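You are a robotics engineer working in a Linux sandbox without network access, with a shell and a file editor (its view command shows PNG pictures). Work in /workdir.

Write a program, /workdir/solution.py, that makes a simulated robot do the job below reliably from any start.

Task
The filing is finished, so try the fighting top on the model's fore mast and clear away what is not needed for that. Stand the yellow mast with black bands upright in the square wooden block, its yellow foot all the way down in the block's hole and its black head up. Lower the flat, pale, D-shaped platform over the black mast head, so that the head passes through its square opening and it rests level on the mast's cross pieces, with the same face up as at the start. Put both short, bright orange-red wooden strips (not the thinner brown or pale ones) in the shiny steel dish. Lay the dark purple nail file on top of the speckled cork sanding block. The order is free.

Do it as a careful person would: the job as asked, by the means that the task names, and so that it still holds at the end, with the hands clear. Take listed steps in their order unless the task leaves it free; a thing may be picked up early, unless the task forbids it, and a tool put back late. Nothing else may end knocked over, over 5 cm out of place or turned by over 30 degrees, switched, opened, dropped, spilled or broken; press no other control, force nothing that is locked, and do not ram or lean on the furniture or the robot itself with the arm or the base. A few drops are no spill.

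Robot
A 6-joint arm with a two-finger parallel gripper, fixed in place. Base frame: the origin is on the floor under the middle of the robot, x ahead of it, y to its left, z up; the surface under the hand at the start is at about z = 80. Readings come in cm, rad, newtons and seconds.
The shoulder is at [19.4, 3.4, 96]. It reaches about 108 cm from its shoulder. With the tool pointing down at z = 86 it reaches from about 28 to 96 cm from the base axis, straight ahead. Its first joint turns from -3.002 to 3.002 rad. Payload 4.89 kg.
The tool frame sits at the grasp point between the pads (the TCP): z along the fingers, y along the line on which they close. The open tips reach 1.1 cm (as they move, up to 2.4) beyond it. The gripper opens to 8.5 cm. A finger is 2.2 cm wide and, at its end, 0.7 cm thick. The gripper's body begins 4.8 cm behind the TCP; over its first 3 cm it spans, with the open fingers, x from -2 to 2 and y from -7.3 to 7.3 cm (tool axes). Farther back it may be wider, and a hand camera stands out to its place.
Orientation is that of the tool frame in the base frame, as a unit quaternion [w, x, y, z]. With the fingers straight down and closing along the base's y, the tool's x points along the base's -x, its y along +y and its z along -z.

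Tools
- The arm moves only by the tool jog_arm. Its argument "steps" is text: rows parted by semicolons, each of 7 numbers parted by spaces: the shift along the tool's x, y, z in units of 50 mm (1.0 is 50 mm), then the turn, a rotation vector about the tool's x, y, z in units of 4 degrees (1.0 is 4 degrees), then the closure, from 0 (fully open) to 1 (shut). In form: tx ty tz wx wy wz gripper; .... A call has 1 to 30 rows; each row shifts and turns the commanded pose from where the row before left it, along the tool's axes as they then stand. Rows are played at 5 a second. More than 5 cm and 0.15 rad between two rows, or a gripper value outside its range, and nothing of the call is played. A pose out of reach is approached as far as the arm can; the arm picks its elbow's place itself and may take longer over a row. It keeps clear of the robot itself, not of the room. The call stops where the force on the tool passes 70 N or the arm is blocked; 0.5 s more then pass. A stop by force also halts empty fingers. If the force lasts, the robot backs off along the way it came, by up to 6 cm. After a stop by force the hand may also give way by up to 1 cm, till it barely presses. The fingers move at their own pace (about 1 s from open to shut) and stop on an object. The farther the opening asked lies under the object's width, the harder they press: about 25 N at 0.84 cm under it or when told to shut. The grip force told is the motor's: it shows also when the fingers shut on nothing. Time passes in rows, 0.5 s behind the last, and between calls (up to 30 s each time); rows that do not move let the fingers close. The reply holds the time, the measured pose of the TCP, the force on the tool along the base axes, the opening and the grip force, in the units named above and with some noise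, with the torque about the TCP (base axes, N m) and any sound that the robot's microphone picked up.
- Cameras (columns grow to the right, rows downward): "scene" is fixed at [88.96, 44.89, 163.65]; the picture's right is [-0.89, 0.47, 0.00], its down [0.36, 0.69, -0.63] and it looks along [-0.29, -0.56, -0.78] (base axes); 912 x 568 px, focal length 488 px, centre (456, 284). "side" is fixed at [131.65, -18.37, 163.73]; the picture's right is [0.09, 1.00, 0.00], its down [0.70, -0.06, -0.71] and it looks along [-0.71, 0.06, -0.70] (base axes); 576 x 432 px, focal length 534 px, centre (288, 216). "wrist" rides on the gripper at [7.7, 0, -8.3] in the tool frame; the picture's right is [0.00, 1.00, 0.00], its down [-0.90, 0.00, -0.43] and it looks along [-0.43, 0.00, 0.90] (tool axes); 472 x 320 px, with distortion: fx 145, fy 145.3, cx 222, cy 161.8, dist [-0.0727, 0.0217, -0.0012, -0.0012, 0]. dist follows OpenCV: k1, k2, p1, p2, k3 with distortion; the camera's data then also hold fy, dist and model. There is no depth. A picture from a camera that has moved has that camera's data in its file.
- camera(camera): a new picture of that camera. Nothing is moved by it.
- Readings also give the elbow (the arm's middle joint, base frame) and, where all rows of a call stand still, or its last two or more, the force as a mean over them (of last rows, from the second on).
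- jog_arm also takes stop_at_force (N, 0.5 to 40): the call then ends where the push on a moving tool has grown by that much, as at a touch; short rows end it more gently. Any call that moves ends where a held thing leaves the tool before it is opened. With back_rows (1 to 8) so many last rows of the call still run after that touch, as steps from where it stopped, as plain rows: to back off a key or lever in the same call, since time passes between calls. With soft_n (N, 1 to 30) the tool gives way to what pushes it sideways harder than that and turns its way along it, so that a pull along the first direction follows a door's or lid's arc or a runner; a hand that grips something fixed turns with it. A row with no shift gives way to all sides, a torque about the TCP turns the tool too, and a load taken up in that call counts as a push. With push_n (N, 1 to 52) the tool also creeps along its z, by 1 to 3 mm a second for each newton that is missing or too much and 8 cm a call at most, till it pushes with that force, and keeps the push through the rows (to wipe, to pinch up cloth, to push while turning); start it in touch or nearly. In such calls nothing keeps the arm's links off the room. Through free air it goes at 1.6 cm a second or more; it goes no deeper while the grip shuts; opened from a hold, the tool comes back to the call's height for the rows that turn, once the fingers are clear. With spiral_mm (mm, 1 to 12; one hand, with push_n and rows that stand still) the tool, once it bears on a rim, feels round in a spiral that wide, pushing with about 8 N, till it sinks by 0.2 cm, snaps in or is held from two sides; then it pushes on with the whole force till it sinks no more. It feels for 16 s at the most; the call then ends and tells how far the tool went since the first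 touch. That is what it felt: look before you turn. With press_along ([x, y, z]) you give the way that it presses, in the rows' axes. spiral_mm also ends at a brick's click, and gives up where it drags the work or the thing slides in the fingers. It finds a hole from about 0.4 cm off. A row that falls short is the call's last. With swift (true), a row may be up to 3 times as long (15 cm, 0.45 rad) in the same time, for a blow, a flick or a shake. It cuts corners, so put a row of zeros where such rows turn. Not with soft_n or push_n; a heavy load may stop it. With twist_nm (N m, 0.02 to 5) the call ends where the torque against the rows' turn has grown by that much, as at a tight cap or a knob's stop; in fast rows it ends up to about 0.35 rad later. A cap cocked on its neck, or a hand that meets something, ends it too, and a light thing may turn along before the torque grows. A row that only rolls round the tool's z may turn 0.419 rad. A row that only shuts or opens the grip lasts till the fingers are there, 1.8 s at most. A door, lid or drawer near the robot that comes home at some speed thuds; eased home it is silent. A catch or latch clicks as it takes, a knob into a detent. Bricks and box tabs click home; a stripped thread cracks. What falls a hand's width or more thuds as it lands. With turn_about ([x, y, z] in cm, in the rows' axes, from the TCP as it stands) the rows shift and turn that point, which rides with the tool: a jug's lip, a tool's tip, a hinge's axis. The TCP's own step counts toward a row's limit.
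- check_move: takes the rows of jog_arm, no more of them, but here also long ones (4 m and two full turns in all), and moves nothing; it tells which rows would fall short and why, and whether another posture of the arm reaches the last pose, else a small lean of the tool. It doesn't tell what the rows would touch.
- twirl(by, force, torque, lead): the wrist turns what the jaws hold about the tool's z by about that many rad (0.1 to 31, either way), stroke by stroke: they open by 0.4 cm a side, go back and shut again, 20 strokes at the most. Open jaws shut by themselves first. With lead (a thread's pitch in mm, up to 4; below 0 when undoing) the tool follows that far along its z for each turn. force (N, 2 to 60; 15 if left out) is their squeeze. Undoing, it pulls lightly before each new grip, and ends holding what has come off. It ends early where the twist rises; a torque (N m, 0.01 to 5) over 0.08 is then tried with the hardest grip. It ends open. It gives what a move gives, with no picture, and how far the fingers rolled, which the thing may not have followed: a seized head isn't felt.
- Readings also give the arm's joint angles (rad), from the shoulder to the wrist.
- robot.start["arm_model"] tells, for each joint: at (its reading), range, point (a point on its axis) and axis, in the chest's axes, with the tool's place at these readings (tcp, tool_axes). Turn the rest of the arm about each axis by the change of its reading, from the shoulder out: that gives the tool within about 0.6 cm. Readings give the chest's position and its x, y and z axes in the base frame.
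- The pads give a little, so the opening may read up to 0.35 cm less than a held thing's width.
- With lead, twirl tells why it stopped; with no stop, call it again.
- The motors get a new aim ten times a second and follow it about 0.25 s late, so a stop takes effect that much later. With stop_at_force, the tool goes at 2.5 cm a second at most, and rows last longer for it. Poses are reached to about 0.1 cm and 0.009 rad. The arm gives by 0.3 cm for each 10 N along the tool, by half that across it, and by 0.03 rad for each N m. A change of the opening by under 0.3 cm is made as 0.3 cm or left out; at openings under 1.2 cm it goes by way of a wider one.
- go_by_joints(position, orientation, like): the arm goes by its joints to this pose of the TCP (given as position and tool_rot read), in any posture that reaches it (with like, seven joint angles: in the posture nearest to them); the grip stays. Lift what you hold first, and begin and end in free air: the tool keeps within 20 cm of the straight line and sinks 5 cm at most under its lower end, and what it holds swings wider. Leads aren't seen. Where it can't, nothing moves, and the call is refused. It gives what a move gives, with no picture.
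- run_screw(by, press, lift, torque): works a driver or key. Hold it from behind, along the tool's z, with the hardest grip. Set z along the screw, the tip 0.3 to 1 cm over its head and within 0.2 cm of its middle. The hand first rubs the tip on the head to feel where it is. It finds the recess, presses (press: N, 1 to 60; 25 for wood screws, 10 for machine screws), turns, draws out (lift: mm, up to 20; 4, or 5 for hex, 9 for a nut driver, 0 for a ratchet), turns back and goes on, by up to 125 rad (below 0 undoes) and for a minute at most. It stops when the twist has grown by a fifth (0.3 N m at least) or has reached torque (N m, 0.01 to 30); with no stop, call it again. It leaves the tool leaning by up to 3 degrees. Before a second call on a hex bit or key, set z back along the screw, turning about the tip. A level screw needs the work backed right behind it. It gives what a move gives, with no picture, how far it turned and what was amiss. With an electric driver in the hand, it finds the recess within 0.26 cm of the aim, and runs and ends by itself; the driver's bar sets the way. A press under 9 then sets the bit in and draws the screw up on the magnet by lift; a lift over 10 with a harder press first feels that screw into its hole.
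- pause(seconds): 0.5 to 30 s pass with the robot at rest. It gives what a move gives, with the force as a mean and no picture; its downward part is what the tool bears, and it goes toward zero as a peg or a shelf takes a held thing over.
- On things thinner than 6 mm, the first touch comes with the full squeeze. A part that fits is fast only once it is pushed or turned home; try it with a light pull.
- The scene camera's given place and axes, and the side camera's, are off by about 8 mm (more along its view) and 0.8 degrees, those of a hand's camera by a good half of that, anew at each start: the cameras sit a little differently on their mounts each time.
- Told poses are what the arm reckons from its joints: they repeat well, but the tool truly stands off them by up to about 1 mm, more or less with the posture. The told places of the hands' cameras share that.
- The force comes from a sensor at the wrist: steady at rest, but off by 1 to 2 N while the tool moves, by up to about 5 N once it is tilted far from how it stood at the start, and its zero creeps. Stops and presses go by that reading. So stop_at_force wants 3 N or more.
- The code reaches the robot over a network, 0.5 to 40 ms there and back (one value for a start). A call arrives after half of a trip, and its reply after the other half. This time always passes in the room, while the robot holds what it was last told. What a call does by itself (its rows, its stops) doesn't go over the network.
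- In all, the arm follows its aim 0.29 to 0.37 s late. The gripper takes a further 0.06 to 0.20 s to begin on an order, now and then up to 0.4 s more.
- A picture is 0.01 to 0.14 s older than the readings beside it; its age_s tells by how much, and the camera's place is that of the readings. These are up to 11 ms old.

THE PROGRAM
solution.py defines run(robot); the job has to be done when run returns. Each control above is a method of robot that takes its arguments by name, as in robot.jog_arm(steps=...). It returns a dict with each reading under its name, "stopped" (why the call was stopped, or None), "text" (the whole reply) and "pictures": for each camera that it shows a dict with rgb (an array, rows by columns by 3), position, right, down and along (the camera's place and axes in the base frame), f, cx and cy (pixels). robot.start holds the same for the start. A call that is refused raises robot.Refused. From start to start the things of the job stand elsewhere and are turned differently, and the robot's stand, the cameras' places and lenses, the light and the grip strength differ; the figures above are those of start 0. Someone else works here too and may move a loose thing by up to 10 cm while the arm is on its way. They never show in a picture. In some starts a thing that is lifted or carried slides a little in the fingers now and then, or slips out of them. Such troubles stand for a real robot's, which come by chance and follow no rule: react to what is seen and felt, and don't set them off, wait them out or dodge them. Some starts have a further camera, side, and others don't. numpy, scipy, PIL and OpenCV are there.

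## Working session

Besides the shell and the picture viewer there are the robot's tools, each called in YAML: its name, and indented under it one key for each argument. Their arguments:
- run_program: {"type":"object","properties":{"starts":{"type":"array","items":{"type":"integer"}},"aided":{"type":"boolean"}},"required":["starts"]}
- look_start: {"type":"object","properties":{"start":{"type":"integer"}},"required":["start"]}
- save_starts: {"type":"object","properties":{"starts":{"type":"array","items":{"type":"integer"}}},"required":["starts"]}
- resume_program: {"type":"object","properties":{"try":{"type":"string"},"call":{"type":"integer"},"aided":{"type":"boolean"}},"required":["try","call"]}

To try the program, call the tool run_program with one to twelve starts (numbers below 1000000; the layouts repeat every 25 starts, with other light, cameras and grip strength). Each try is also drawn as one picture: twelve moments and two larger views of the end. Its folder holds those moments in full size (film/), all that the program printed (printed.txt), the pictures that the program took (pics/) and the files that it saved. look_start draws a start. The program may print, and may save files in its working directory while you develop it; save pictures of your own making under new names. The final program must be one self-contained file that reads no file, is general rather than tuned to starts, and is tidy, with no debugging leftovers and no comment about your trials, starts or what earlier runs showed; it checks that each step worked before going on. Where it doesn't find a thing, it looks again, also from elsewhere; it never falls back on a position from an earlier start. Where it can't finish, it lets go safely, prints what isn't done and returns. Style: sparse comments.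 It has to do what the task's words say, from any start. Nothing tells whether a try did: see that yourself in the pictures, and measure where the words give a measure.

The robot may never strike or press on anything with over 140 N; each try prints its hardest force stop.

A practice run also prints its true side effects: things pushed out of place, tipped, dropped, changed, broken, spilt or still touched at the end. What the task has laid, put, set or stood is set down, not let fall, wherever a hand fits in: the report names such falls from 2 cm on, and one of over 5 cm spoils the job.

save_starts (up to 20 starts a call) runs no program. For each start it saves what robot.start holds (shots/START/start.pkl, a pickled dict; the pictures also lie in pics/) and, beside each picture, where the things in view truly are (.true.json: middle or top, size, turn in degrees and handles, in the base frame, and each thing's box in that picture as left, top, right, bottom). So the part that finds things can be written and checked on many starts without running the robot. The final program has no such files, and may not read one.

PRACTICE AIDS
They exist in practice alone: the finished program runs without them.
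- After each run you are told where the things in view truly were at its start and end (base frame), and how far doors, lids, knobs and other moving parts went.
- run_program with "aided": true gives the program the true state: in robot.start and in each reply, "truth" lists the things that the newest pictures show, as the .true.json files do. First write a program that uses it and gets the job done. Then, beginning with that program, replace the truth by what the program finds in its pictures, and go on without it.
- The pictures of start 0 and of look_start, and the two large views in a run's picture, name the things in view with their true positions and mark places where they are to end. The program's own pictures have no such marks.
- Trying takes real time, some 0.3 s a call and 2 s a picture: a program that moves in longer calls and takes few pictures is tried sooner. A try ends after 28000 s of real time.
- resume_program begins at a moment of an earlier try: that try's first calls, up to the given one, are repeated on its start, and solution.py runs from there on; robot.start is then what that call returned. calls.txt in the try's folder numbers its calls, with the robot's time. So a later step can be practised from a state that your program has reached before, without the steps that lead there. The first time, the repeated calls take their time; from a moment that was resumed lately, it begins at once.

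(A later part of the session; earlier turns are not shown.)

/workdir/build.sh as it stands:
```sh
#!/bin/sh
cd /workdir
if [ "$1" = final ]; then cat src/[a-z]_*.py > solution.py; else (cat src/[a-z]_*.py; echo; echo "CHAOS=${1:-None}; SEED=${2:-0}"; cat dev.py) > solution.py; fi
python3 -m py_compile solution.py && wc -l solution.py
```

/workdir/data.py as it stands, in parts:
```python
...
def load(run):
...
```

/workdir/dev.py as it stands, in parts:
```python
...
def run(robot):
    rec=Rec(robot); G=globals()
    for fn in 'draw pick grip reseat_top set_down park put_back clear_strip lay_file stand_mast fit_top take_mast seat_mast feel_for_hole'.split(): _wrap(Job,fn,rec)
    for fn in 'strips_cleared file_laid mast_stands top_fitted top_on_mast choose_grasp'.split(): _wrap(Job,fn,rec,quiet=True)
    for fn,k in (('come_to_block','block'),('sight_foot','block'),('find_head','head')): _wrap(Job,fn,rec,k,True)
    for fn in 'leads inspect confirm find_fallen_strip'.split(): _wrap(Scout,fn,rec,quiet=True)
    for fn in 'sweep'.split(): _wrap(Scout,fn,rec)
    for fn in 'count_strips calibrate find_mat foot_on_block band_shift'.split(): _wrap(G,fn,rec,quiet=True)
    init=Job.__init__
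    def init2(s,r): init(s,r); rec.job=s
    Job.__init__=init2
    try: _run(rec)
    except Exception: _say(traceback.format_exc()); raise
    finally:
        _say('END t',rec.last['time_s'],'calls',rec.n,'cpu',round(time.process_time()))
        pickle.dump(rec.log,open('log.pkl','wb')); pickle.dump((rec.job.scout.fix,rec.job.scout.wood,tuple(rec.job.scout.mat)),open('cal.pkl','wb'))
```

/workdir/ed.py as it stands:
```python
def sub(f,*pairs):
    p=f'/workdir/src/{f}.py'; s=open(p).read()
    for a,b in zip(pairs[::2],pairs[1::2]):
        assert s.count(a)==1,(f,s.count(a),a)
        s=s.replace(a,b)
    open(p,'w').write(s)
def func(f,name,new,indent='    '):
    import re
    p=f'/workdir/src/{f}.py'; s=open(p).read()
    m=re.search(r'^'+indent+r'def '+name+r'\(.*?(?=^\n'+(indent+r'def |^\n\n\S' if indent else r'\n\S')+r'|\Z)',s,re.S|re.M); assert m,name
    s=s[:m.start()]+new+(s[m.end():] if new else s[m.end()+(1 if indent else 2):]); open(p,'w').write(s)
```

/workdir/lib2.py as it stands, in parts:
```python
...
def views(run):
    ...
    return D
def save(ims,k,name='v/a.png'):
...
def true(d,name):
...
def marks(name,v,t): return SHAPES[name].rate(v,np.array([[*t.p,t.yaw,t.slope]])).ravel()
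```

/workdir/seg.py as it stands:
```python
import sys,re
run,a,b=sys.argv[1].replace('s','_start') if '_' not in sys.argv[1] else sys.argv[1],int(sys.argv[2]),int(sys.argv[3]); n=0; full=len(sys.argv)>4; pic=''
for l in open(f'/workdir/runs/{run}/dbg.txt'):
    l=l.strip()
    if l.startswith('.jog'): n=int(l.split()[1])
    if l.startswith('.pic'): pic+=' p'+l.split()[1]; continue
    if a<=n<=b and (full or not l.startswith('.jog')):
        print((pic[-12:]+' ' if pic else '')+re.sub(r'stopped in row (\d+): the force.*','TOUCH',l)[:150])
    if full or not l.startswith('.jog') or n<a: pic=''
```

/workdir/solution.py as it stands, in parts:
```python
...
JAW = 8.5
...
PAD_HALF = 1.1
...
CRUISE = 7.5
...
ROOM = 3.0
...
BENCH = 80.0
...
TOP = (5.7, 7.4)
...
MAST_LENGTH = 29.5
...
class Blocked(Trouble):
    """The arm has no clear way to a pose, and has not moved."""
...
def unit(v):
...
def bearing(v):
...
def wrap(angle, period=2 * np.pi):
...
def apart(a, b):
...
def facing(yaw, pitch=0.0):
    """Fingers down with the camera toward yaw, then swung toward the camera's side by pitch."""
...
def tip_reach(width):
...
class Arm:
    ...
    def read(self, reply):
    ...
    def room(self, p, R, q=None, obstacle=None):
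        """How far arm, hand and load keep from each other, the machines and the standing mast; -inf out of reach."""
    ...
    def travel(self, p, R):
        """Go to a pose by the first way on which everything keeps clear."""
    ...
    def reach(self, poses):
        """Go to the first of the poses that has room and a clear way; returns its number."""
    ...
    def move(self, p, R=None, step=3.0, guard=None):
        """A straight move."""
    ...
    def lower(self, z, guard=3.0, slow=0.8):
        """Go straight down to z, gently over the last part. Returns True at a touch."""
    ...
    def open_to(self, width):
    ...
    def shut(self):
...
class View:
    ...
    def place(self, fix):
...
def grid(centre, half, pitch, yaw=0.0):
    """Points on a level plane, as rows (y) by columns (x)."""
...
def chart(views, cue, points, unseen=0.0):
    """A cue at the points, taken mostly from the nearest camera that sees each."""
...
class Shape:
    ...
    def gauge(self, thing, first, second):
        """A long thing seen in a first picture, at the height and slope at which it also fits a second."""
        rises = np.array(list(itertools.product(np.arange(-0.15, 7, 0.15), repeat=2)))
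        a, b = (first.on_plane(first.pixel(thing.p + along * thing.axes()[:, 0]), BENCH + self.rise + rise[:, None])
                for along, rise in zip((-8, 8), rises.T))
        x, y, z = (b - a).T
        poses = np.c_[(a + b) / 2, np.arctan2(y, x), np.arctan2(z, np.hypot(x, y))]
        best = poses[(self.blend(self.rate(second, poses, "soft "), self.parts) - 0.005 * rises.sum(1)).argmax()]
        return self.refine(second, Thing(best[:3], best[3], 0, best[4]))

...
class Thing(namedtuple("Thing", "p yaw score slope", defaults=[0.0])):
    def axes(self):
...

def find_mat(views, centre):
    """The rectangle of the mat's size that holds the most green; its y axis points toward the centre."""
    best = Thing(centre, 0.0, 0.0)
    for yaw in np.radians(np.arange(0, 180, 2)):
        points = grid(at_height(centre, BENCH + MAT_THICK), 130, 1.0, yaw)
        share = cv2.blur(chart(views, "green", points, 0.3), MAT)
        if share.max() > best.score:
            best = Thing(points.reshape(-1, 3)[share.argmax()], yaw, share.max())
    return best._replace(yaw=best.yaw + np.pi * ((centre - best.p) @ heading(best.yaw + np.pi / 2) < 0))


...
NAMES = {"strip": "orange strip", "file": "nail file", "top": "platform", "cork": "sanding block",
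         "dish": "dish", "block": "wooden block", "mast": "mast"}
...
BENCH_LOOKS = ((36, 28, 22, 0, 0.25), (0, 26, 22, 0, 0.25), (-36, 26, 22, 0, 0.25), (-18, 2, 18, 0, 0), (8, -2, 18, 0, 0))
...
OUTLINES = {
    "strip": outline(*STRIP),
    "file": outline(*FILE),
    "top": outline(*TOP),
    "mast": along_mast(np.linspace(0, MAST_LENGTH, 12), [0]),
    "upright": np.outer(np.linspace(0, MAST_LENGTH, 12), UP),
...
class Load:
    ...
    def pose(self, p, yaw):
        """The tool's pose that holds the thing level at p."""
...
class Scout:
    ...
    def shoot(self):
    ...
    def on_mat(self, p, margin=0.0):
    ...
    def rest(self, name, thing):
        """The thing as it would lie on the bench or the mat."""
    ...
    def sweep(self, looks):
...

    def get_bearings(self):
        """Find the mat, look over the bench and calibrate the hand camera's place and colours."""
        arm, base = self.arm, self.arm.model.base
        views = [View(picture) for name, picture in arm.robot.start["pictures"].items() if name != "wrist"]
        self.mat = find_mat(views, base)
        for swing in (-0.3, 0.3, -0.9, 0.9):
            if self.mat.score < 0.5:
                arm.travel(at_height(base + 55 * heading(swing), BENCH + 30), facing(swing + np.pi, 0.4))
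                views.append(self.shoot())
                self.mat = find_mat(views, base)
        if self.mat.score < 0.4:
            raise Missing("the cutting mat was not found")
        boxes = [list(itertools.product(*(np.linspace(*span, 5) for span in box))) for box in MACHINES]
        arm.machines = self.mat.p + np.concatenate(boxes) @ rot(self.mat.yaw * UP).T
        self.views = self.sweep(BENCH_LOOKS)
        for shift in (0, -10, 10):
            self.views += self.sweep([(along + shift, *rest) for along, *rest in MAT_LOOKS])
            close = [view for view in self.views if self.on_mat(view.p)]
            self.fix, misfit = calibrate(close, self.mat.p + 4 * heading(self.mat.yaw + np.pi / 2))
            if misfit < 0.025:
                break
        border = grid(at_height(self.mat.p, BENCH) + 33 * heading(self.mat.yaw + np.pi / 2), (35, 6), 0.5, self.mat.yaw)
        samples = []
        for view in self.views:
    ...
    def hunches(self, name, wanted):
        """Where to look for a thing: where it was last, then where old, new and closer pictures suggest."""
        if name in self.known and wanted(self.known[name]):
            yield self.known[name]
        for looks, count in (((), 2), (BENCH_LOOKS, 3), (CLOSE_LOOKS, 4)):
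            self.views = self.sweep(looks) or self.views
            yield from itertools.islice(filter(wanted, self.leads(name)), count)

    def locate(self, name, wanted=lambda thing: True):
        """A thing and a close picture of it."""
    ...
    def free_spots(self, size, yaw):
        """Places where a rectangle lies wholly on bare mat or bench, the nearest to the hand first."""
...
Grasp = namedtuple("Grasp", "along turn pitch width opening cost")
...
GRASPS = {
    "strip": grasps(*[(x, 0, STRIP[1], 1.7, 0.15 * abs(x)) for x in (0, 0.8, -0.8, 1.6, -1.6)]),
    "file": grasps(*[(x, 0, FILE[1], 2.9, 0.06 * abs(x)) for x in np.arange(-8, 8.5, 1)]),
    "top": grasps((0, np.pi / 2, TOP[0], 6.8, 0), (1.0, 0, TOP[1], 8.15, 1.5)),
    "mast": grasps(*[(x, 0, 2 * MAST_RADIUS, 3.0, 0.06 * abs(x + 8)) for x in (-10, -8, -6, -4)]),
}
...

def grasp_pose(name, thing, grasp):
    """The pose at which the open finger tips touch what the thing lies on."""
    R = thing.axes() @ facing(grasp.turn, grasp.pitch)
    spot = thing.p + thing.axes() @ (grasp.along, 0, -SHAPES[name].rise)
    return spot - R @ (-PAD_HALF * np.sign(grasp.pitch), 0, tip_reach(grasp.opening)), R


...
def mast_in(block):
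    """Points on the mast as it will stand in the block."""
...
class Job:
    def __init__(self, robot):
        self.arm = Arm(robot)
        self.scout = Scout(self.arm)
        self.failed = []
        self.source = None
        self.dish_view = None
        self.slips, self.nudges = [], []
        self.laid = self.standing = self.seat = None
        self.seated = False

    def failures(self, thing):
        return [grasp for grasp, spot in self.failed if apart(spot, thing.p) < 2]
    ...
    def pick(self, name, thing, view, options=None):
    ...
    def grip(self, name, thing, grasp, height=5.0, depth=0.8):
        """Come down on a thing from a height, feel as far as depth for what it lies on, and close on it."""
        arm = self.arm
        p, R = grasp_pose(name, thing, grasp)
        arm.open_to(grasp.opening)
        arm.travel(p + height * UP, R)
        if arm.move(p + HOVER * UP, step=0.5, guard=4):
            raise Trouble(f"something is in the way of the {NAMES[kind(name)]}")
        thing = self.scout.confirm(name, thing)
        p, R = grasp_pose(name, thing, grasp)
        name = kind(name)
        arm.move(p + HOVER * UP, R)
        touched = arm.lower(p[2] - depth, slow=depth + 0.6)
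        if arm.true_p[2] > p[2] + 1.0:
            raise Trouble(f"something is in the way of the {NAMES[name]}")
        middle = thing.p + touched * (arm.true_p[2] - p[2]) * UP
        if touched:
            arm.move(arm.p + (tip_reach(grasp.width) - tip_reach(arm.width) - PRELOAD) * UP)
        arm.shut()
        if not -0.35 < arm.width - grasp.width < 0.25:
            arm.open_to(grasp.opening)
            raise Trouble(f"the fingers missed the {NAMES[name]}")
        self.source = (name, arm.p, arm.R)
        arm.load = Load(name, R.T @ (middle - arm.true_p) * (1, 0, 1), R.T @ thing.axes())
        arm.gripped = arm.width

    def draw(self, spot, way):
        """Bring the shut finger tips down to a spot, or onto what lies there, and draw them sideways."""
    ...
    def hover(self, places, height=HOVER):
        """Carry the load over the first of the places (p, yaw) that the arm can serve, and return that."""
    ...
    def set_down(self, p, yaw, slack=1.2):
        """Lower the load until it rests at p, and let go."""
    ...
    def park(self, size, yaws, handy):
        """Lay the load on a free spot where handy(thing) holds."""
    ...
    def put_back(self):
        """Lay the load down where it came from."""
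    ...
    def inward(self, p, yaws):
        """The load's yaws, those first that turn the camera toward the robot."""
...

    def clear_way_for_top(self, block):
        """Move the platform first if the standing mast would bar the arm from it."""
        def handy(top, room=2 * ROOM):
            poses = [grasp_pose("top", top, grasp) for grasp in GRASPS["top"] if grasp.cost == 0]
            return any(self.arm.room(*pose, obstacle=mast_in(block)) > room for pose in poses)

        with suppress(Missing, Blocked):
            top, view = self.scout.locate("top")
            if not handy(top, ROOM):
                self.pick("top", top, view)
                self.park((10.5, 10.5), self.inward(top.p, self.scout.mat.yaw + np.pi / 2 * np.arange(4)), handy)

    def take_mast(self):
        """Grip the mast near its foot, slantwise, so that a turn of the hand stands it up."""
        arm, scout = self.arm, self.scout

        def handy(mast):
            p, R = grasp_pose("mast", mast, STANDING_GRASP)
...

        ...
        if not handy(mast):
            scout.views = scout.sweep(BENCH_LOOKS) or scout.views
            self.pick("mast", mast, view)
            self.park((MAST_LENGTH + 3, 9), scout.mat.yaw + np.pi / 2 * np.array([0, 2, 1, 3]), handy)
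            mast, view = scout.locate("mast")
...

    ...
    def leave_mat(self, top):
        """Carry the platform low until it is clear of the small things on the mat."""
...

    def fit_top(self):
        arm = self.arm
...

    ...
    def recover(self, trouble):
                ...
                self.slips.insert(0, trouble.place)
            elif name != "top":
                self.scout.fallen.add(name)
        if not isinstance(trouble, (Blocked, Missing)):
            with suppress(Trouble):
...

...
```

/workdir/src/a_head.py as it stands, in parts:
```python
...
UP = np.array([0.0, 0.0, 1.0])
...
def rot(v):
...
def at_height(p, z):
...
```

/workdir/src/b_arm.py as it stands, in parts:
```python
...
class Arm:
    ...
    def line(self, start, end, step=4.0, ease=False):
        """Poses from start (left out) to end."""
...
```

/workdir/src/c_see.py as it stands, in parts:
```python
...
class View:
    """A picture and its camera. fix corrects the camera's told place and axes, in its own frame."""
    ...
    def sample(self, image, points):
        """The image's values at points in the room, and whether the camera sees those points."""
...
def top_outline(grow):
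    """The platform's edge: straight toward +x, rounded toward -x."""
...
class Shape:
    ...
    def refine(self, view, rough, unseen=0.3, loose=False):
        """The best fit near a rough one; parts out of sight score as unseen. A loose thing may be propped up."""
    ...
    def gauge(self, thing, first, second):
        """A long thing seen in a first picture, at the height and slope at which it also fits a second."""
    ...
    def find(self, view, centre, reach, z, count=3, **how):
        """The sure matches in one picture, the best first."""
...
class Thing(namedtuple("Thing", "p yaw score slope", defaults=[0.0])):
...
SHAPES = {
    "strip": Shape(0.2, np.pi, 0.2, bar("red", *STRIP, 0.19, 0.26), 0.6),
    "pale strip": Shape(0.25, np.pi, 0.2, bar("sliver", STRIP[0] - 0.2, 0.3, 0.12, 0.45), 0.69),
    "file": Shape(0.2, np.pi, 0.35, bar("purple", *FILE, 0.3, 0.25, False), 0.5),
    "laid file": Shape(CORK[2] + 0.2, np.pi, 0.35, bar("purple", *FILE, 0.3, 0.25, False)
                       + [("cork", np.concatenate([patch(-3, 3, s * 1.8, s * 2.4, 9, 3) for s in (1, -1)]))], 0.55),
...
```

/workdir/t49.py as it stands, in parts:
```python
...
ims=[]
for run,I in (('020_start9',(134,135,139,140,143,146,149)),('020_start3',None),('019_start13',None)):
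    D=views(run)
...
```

View /workdir/v/a.png

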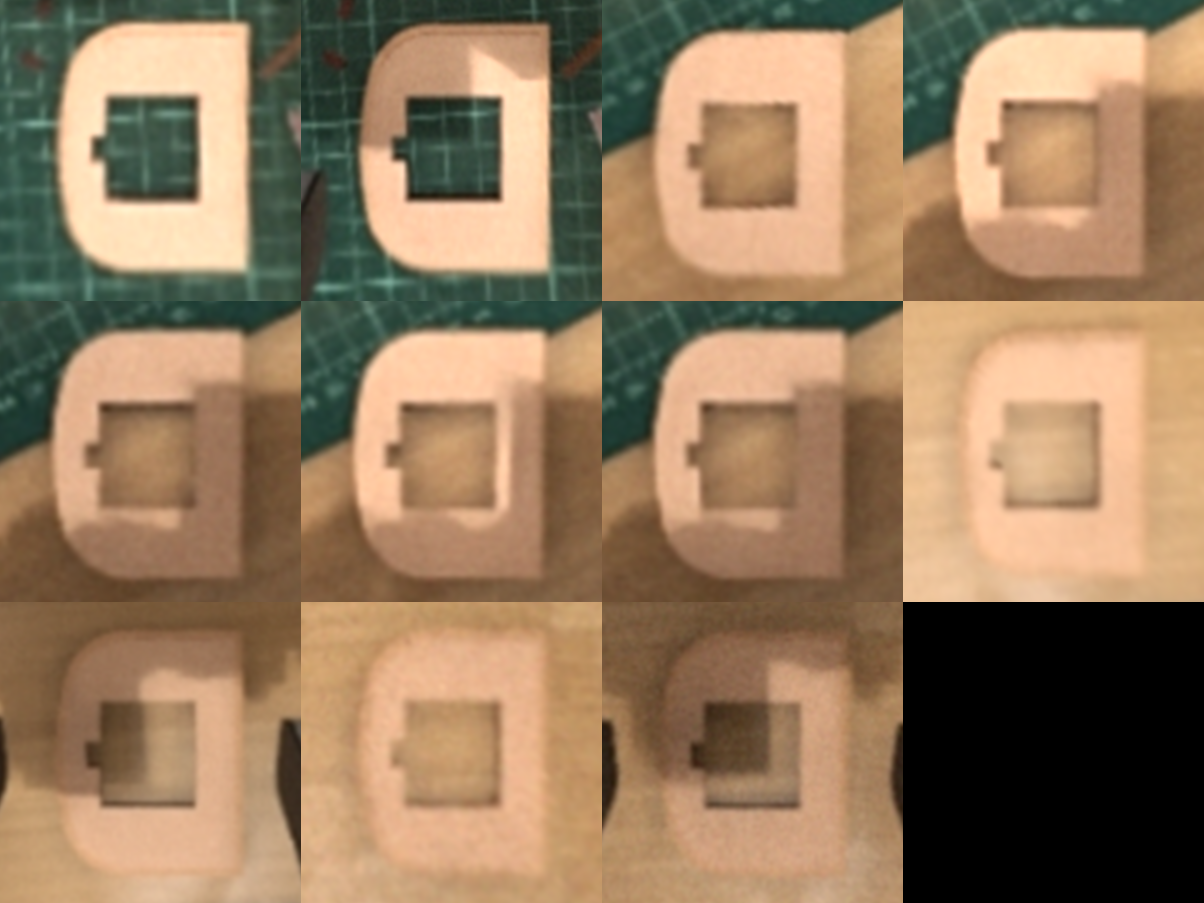

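```bash
cd /workdir && cat > t51.py <<'E'
from lib2 import *
R=pickle.load(open(sys.argv[1] if len(sys.argv)>1 else 'faces.pkl','rb'))
ims=[np.full((330,400,3),255,np.uint8) for _ in range(6)]; G=np.arange(-0.9,0.6,0.04)
for im in ims: cv2.line(im,(0,165),(400,165),(0,0,0)); cv2.line(im,(240,0),(240,330),(0,0,0))
for run,i,p,a,t,pic,hand,(fix,wood,mat) in sorted(R,key=lambda r:r[4]):
    v=View(pic,fix,wood,hand); f=SHAPES['top'].refine(v,Thing(at_height(p,p[2]+0.05),a,1)); onmat=p[2]>80.42
    pts=np.array([f.p+top_outline(g)[:32]@rot(f.yaw*UP).T for g in G])
    for k,(im,sc) in enumerate(((v.red,0.12),(v.blue,0.15),(v.light,0.4))):
        val=v.sample(im,pts)[0]; val=np.median(val-val[:6].mean(0),1)
        xy=np.c_[(G+0.9)/1.5*400,165-val/sc*165].astype(np.int32)
        cv2.polylines(ims[3*onmat+k],[xy],False,(255,0,0) if t>90 else (0,0,255) if np.linalg.norm(v.p-p)<17 else (0,200,200),1,cv2.LINE_AA)
save(ims,3)
E
python3 -W ignore t51.py
```

```text
(no output)
```

View /workdir/v/a.png

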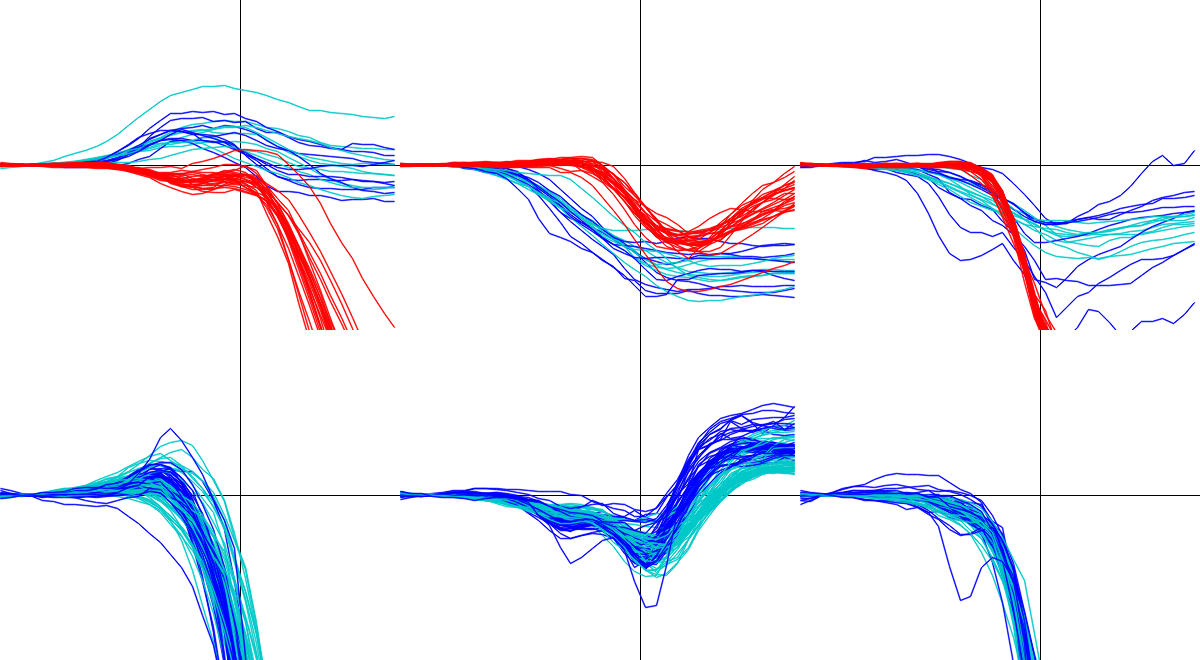

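```bash
cd /workdir && cat > t52.py <<'E'
from lib2 import *
D=views('020_start9'); sh=SHAPES['mast']
def S(f): return (f.p.round(2),round(np.degrees(f.yaw),1),round(np.degrees(f.slope),1),round(float(f.score),2))
print(S(true(D[49],'mast')))
for i,j in ((49,50),(52,53),(62,63),(81,82)):
    v,w=D[i]['v'],D[j]['v']; t=true(D[i],'mast')
    G=sh.find(v,t.p,14,t.p[2],4,unseen=0.67,loose=True); F=[sh.refine(v,g,loose=True) for g in G]
    f=max(F,key=lambda f:f.score); print(i,D[i]['p'],D[j]['p'],S(f)); g=sh.gauge(f,v,w); print('  gauge',S(g),marks('mast',w,g),'true',marks('mast',w,sh.refine(w,t)))
save([D[i]['v'].rgb for i in (49,50)],2)
E
python3 -W ignore t52.py
```

```text
(array([66.1 ,  3.59, 81.17]), np.float64(79.0), np.float64(0.0), 1.0)
49 [64.31 -3.79 92.96] [64.39 -3.81 92.96] (array([65.53,  3.24, 82.07]), np.float64(80.6), np.float64(3.2), 0.94)
  gauge (array([66.04,  3.87, 81.17]), np.float64(79.4), np.float64(0.0), 0.3) [0.98 0.96 0.98 0.5 ] true [0.98 0.96 0.98 0.5 ]
52 [64.27 -3.44 93.27] [64.29 -3.63 93.09] (array([65.53,  3.3 , 82.07]), np.float64(80.5), np.float64(2.8), 0.92)
  gauge (array([66.04,  3.92, 81.17]), np.float64(79.4), np.float64(0.0), 0.3) [0.98 0.96 0.98 0.5 ] true [0.98 0.96 0.98 0.5 ]
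62 [64.44 -3.53 92.24] [64.23 -3.66 93.05] (array([65.58,  3.32, 82.07]), np.float64(440.1), np.float64(2.2), 0.93)
  gauge (array([66.05,  3.91, 81.17]), np.float64(79.4), np.float64(0.0), 0.3) [0.98 0.96 0.98 0.5 ] true [0.98 0.96 0.98 0.5 ]
81 [64.9  -2.99 92.21] [64.27 -3.55 93.  ] (array([65.59,  3.3 , 82.01]), np.float64(440.6), np.float64(3.0), 0.94)
  gauge (array([66.03,  3.83, 81.17]), np.float64(79.3), np.float64(0.0), 0.3) [0.98 0.97 0.98 0.5 ] true [0.98 0.96 0.98 0.5 ]
```

```bash
cd /workdir && cat > e13.py <<'E'
from ed import *
sub('c_see','return self.refine(second, Thing(best[:3], best[3], 0, best[4]))','return self.refine(second, Thing(best[:3], best[3], 0, best[4]), 0.9)',
'''def find_mat(views''','''def rim_shows(view, top):
    """Whether the platform has the face up that bears a reddish rim round its bow."""
    rim, deck = (view.sample(view.red - view.blue, top.p + top_outline(-inset)[:32] @ top.axes().T)[0] for inset in (0.3, 0.8))
    return np.median(rim - deck) > 0.015


def find_mat(views''')
sub('d_scout','''    def get_bearings(self):''','''    def look_round(self, looks=BENCH_LOOKS):
        self.views = self.sweep(looks) or self.views

    def get_bearings(self):''','''            self.views = self.sweep(looks) or self.views
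            yield from''','''            self.look_round(looks)
            yield from''','self.views = self.sweep(BENCH_LOOKS)\n','self.look_round()\n')
func('e_job','draw','''    def draw(self, spot, *ways):
        """Bring the shut finger tips down to a spot, or onto what lies there, and draw them the first way that has room."""
        arm, strokes = self.arm, []
        toward = bearing(arm.model.base - spot)
        for way, pitch, flip in itertools.product(ways, (0, 0.35, 0.7), (0, np.pi)):
            R = facing(toward + wrap(bearing(way) + np.pi / 2 - toward, np.pi) + flip, pitch)
            p = spot - R @ (-PAD_HALF * np.sign(pitch), 0, tip_reach(0))
            if min(arm.room(p, R), arm.room(p + way, R)) >= ROOM:
                strokes.append((p, R, way))
        arm.shut()
        p, _, way = strokes[arm.reach((p + 4 * UP, R) for p, R, _ in strokes)]
        arm.lower(p[2])
        arm.move(arm.p + way, step=0.4, guard=12)
        arm.move(arm.p + 4 * UP)
''')
func('e_job','clear_way_for_top','''    def top_handy(self, top, block, room=2 * ROOM):
        """Whether the arm gets at the platform from above once the mast stands."""
        poses = [grasp_pose("top", top, grasp) for grasp in GRASPS["top"] if grasp.cost == 0]
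        return any(self.arm.room(*pose, obstacle=mast_in(block)) > room for pose in poses)

    def clear_way_for_top(self, block):
        with suppress(Missing, Blocked):
            top, view = self.scout.locate("top")
            if not self.top_handy(top, block, ROOM):
                self.pick("top", top, view)
                self.park((10.5, 10.5), lambda top: self.top_handy(top, block))
''')
func('e_job','park','''    def park(self, size, handy):
        """Lay the load, square with the mat, on a free spot where handy(thing) holds."""
        name = self.arm.load.name
        for yaw in self.inward(self.arm.p, self.scout.mat.yaw + np.pi / 2 * np.arange(4)):
            for spot in self.scout.free_spots(size, yaw):
                middle = OUTLINES[name].mean(0) * (1, 1, 0)
                thing = self.scout.rest(name, Thing(spot - rot(yaw * UP) @ middle, yaw, 1))
                if handy(thing) and self.arm.room(*self.arm.load.pose(thing.p, yaw)) >= ROOM:
                    self.set_down(*self.hover([(thing.p, yaw)]))
                    self.scout.known[name] = thing
                    return
        self.put_back()
        raise Blocked(f"no free place for the {NAMES[name]}")
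''')
sub('e_job','''            scout.views = scout.sweep(BENCH_LOOKS) or scout.views
''','''            scout.look_round()
''','self.park((MAST_LENGTH + 3, 9), scout.mat.yaw + np.pi / 2 * np.array([0, 2, 1, 3]), handy)','self.park((MAST_LENGTH + 3, 9), handy)',
'middle = thing.p + touched * (arm.true_p[2] - p[2]) * UP','middle = thing.p + (touched and name != "mast") * (arm.true_p[2] - p[2]) * UP',
'''

def grasp_pose(''','''TURNING_GRASP = Grasp(0, np.pi / 2, 1.05, TOP[0], 6.8, 0)
TURN_OVER = rot([0, -1.83, 0])


def grasp_pose(''',
'''    def fit_top(self):''','''    def draw_top_clear(self, top):
        """Draw the platform by its opening, over bare ground, to where the arm gets at it."""
        scout = self.scout
        scout.look_round()

        def open_way(way):
            lane = grid(top.p + way / 2 + 2.5 * unit(way), (np.linalg.norm(way) / 2 - 2, 4), 0.4, bearing(way))
            climbs = scout.on_mat(top.p + way, 4) and not scout.on_mat(top.p)
            return (way @ (top.p - self.standing.p) > 0 and not climbs and chart(scout.views, "bare", lane).mean() > 0.85
                    and self.top_handy(top._replace(p=top.p + way), self.standing))

        ways = [at_height(spot - top.p, 0) for spot in scout.free_spots((10.5, 10.5), top.yaw) if 5 < apart(spot, top.p) < 22]
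        self.draw(top.p - 0.6 * UP, *itertools.islice(filter(open_way, sorted(ways, key=np.linalg.norm)), 20))
        scout.known["top"] = top._replace(p=at_height(self.arm.p, top.p[2]))

    def turn_top_over(self, top, view):
        """Take the platform slantwise on a free spot, stand it on its edge past the upright and let it tip."""
        arm, scout = self.arm, self.scout

        def handy(top):
            p, R = grasp_pose("top", top, TURNING_GRASP)
            return not scout.on_mat(top.p) and min(arm.room(p, R), arm.room(p + 4 * UP, R @ TURN_OVER)) >= 2 * ROOM

        scout.look_round()
        self.pick("top", top, view)
        self.park((10, 30), handy)
        top, view = scout.locate("top")
        self.pick("top", top, view, [TURNING_GRASP])
        R = arm.R @ TURN_OVER
        on_edge = top.p + TOP[1] / 2 * UP - R @ arm.load.origin
        arm.move(on_edge + 3 * UP, R)
        arm.lower(on_edge[2] - 0.8, slow=1.6)
        arm.open_to(JAW)
        arm.move(arm.p - 6 * R[:, 2])

    def take_top(self):
        top, view = self.scout.locate("top")
        try:
            if self.tumbled and not rim_shows(view, top):
                return self.turn_top_over(top, view)
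            self.pick("top", top, view)
        except Blocked:
            self.put_back()
            return self.draw_top_clear(top)
        self.tumbled = False
        return self.leave_mat(top)

    def fit_top(self):''','''            top, view = self.scout.locate("top")
            self.pick("top", top, view)
            self.leave_mat(top)
''','''            self.take_top()
        if not arm.load:
            return
''','self.seated = False\n\n    def failures','self.seated = self.tumbled = False\n\n    def failures',
'''            elif name != "top":
                self.scout.fallen.add(name)
''','''            elif name == "top":
                self.tumbled = self.tumbled or trouble.place[2] > BENCH + 2 * CRUISE
            else:
                self.scout.fallen.add(name)
''')
s=open('dev.py').read()
s=s.replace("'draw pick grip","'turn_top_over draw_top_clear draw pick grip").replace("'count_strips calibrate","'rim_shows count_strips calibrate")
open('dev.py','w').write(s)
E
python3 e13.py && ./build.sh && cat >> solution.py <<'E'

def _run(robot):
    job=Job(robot); scout,arm=job.scout,job.arm
    scout.get_bearings()
    def pics():
        top,view=scout.locate("top"); rim_shows(view,top)
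        R=arm.R; robot.stack.append('face top')
        for yaw in (0,1.5):
            R2=rot(yaw*UP)@R; arm.travel(top.p-6*R2[:,2],R2); v=scout.shoot(); rim_shows(v,SHAPES['top'].refine(v,top))
        robot.stack.pop()
        return top,view
    try:
        first,view=pics()
        job.turn_top_over(first,view)
        top,view=pics()
        job.pick("top",top,view); job.set_down(*job.hover([(first.p,first.yaw),(first.p,first.yaw+np.pi)])); scout.known['top']=first
        top,view=pics()
        job.turn_top_over(top,view)
        pics()
    except Trouble as e: print('trouble',e)
E
```

```text
1728 solution.py
```

run_program:
  starts: [0,1]
  aided: true

```text
start 0: the program ran to its end; ended at 274 s after 149 calls; force stops 0; side effects: none; picture: runs/021_start0/film.png
truly, at the start (base frame, cm): fore mast middle [61.7, -4.8, 81.8], turned 45.0 degrees; mast block socket top [42.4, -28.3, 80.8], turned -135.0 degrees; fighting top middle [77.9, -46.0, 80.5], turned -72.0 degrees; mast crosstrees top [55.0, -11.5, 82.6], turned 45.0 degrees; notched trestletree middle [59.5, -48.6, 80.5], turned 111.0 degrees; parts dish top [24.3, -40.9, 81.0], turned -16.0 degrees; notched trestletree middle [64.4, -47.5, 80.5], turned -95.0 degrees; nail file middle [80.0, -23.5, 80.5], turned -57.0 degrees; sanding block middle [86.6, 16.2, 81.5], turned 33.0 degrees; drill switch middle [48.4, -70.0, 97.7], turned to -12.0 degrees (shut -12.0, open 12.0); steel parts dish middle [24.3, -40.9, 81.5], turned -16.0 degrees; drill feed lever middle [45.4, -76.2, 102.1], turned to -0.0 degrees (shut 0.0, open 60.0); cotton rag middle [38.3, -59.3, 80.1], its own corners [[36.8, -50.1, 80.1], [36.8, -50.2, 80.3], [47.2, -61.0, 80.2], [47.2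, -60.8, 80.1]], 52% lying open; drill quill middle [49.5, -73.5, 95.1], slid to -0.0 (shut 0.0, open 3.0); mast holding block middle [42.4, -28.3, 82.1], turned -135.0 degrees; drill chuck middle [49.5, -73.5, 89.9], turned to 0.0 degrees (shut 0.0, open 360.0)
truly, at the end (base frame, cm): fore mast middle [61.5, -4.7, 81.8], turned 44.0 degrees; mast block socket top [42.4, -28.3, 80.8], turned -135.0 degrees; fighting top middle [61.9, -15.2, 80.2], turned -44.0 degrees; mast crosstrees top [54.7, -11.2, 82.6], turned 44.0 degrees; notched trestletree middle [59.5, -48.6, 80.5], turned 111.0 degrees; parts dish top [24.3, -40.9, 81.0], turned -16.0 degrees; notched trestletree middle [64.4, -47.5, 80.5], turned -95.0 degrees; nail file middle [80.0, -23.5, 80.5], turned -57.0 degrees; sanding block middle [86.6, 16.2, 81.5], turned 33.0 degrees; wood chip middle [75.2, -21.8, 80.4], turned 156.0 degrees; walnut batten middle [69.2, -28.5, 80.4], turned -174.0 degrees; pin vice middle [78.6, -16.3, 81.0], turned -67.0 degrees; glue tube middle [81.6, -17.1, 80.7], turned 174.0 degrees; glue tube cap middle [81.8, -15.2, 81.0], turned 174.0 degrees; black bottle cap middle [82.3, -22.2, 80.7], turned -135.0 degrees; empty zip bag middle [69.1, -36.5, 80.4], its own corners [[72.8, -29.6, 80.4], [60.7, -35.3, 80.4], [64.6, -43.7, 80.4], [76.8, -37.9, 80.4]], 100% lying open
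truly, parts that move: drill switch turns from -12 (shut) to 12 (open) degrees: -12 at the start, -12 to -12 on the way, -12 at the end; drill feed lever turns from 0 (shut) to 60 (open) degrees: -0 at the start, -0 to -0 on the way, -0 at the end; drill quill slides from 0 (shut) to 30 (open) mm: -0 at the start, -0 to -0 on the way, -0 at the end; drill chuck turns from 0 (shut) to 360 (open) degrees: 0 at the start, 0 to 0 on the way, 0 at the end

start 1: the program ran to its end; ended at 80 s after 42 calls; force stops 0; side effects: cutting mat is still touched; picture: runs/021_start1/film.png
truly, at the start (base frame, cm): fore mast middle [61.7, -4.8, 81.8], turned 45.0 degrees; mast block socket top [42.4, -28.3, 80.8], turned -135.0 degrees; fighting top middle [76.2, -27.1, 80.5], turned -131.0 degrees; mast crosstrees top [55.0, -11.5, 82.6], turned 45.0 degrees; notched trestletree middle [77.4, -44.6, 80.5], turned 80.0 degrees; parts dish top [15.0, -41.7, 81.0], turned 88.0 degrees; notched trestletree middle [79.7, -34.1, 80.5], turned 122.0 degrees; nail file middle [80.0, -23.5, 80.5], turned -57.0 degrees; sanding block middle [80.6, 8.4, 81.5], turned -65.0 degrees; mast holding block middle [42.4, -28.3, 82.1], turned -135.0 degrees; pin vice middle [78.6, -16.3, 81.0], turned -67.0 degrees; walnut batten middle [69.2, -28.5, 80.4], turned -174.0 degrees; glue tube cap middle [81.8, -15.2, 81.0], turned 174.0 degrees; glue tube middle [81.6, -17.1, 80.7], turned 174.0 degrees; black bottle cap middle [82.3, -22.2, 80.7], turned -135.0 degrees; marker cap middle [87.1, -12.6, 80.7], turned 111.0 degrees
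truly, at the end (base frame, cm): fore mast middle [61.7, -4.8, 81.8], turned 45.0 degrees; mast block socket top [42.4, -28.3, 80.8], turned -135.0 degrees; fighting top middle [76.6, -26.7, 80.5], turned -131.0 degrees; mast crosstrees top [55.0, -11.5, 82.6], turned 45.0 degrees; notched trestletree middle [77.4, -44.6, 80.5], turned 80.0 degrees; parts dish top [15.0, -41.7, 81.0], turned 88.0 degrees; notched trestletree middle [79.7, -34.1, 80.5], turned 122.0 degrees; nail file middle [80.0, -23.5, 80.5], turned -57.0 degrees; sanding block middle [80.6, 8.4, 81.5], turned -65.0 degrees; wood chip middle [76.7, -22.6, 80.4], turned -102.0 degrees; wood chip middle [75.2, -21.8, 80.4], turned 156.0 degrees; walnut batten middle [69.2, -28.5, 80.4], turned -174.0 degrees; black bottle cap middle [82.3, -22.2, 80.7], turned -135.0 degrees; paper scrap middle [84.4, -21.0, 80.4], its own corners [[83.5, -18.4, 80.3], [80.4, -22.0, 80.3], [86.4, -24.5, 80.4], [87.3, -20.9, 80.6]], 100% lying open; glue tube middle [81.6, -17.1, 80.7], turned 174.0 degrees; pin vice middle [78.6, -16.3, 81.0], turned -67.0 degrees
truly, parts that move: drill switch turns from -12 (shut) to 12 (open) degrees: -12 at the start, -12 to -12 on the way, -12 at the end; drill quill slides from 0 (shut) to 30 (open) mm: -0 at the start, -0 to -0 on the way, -0 at the end; drill chuck turns from 0 (shut) to 360 (open) degrees: 0 at the start, 0 to 0 on the way, 0 at the end
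trouble the arm was stopped (None)
```

```bash
cd /workdir && python3 seg.py 021s0 18 400 | cut -c1-120 | grep -v "sweep\|> grip\|choose"; N=26 python3 notable.py 021_start1 | cut -c1-130
```

```text
 p9 = rim_shows  True
 p10 = rim_shows  False
> turn_top_over  #22 t50
> pick top #32 t68
 p16 = confirm top [ 77.97 -45.93  80.5 ] 287.9 s0.99 ERR [-0.04  0.09] -0.1
> park  #42 t84
> set_down  #43 t87
 p17 ~MOVED top [ 59.6 -17.9  80.2] -44.0 0
= inspect top ([ 59.59 -17.82  80.2 ] 316.3 s0.90 ERR [-0.06  0.05] 0.3, )
> pick top #51 t97
 p18 = confirm top [ 59.47 -17.89  80.2 ] 316.3 s0.86 ERR [-0.1  -0.09] 0.3
 p19 ~MOVED mast [61.4 -4.5 81.8] 44.0 85
~MOVED top [ 61.8 -15.5  80.2] -44.0 180
= inspect top ([ 61.81 -15.45  80.2 ] 316.6 s0.91 ERR [-0.03  0.04] 0.6, )
= rim_shows  True
 p20 = rim_shows  False
 p21 = rim_shows  False
> pick top #74 t143
 p22 = confirm top [ 61.81 -15.34  80.2 ] 315.8 s0.71 ERR [-0.1   0.12] -0.2
> set_down  #85 t164
 p23 ~MOVED top [ 77.8 -46.   80.5] -72.0 180
= inspect top ([ 77.78 -46.    80.5 ] 288.5 s0.90 ERR [-0.01 -0.02] 0.5, )
= rim_shows  False
 p24 = rim_shows  False
 p25 = rim_shows  False
> turn_top_over  #97 t181
> pick top #107 t198
 p31 = confirm top [ 77.81 -45.97  80.5 ] 288.1 s0.99 ERR [-0.02  0.02] 0.1
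> park  #117 t214
> set_down  #118 t218
 p32 ~MOVED top [ 59.6 -17.8  80.2] -44.0 180
= inspect top ([ 59.63 -17.71  80.2 ] 315.4 s0.93 ERR [-0.04  0.08] -0.6, )
> pick top #126 t228
 p33 = confirm top [ 59.51 -17.79  80.2 ] 316.6 s0.85 ERR [-0.07 -0.06] 0.6
 p34 ~MOVED top [ 61.9 -15.2  80.2] -44.0 0
= inspect top ([ 61.91 -15.19  80.2 ] 317.0 s0.84 ERR [-0.    0.01] 1.0, )
= rim_shows  True
 p35 = rim_shows  True
 p36 = rim_shows  True
END t 274.4 calls 149 cpu 12
021_start1 END t 79.9 calls 42 cpu 10 cal 0.013 probes 0 park 0 Fmax 15 low {}
     #42 F15 grip top
     #42 [grip top] !! grip Trouble the arm was stopped (None)
```

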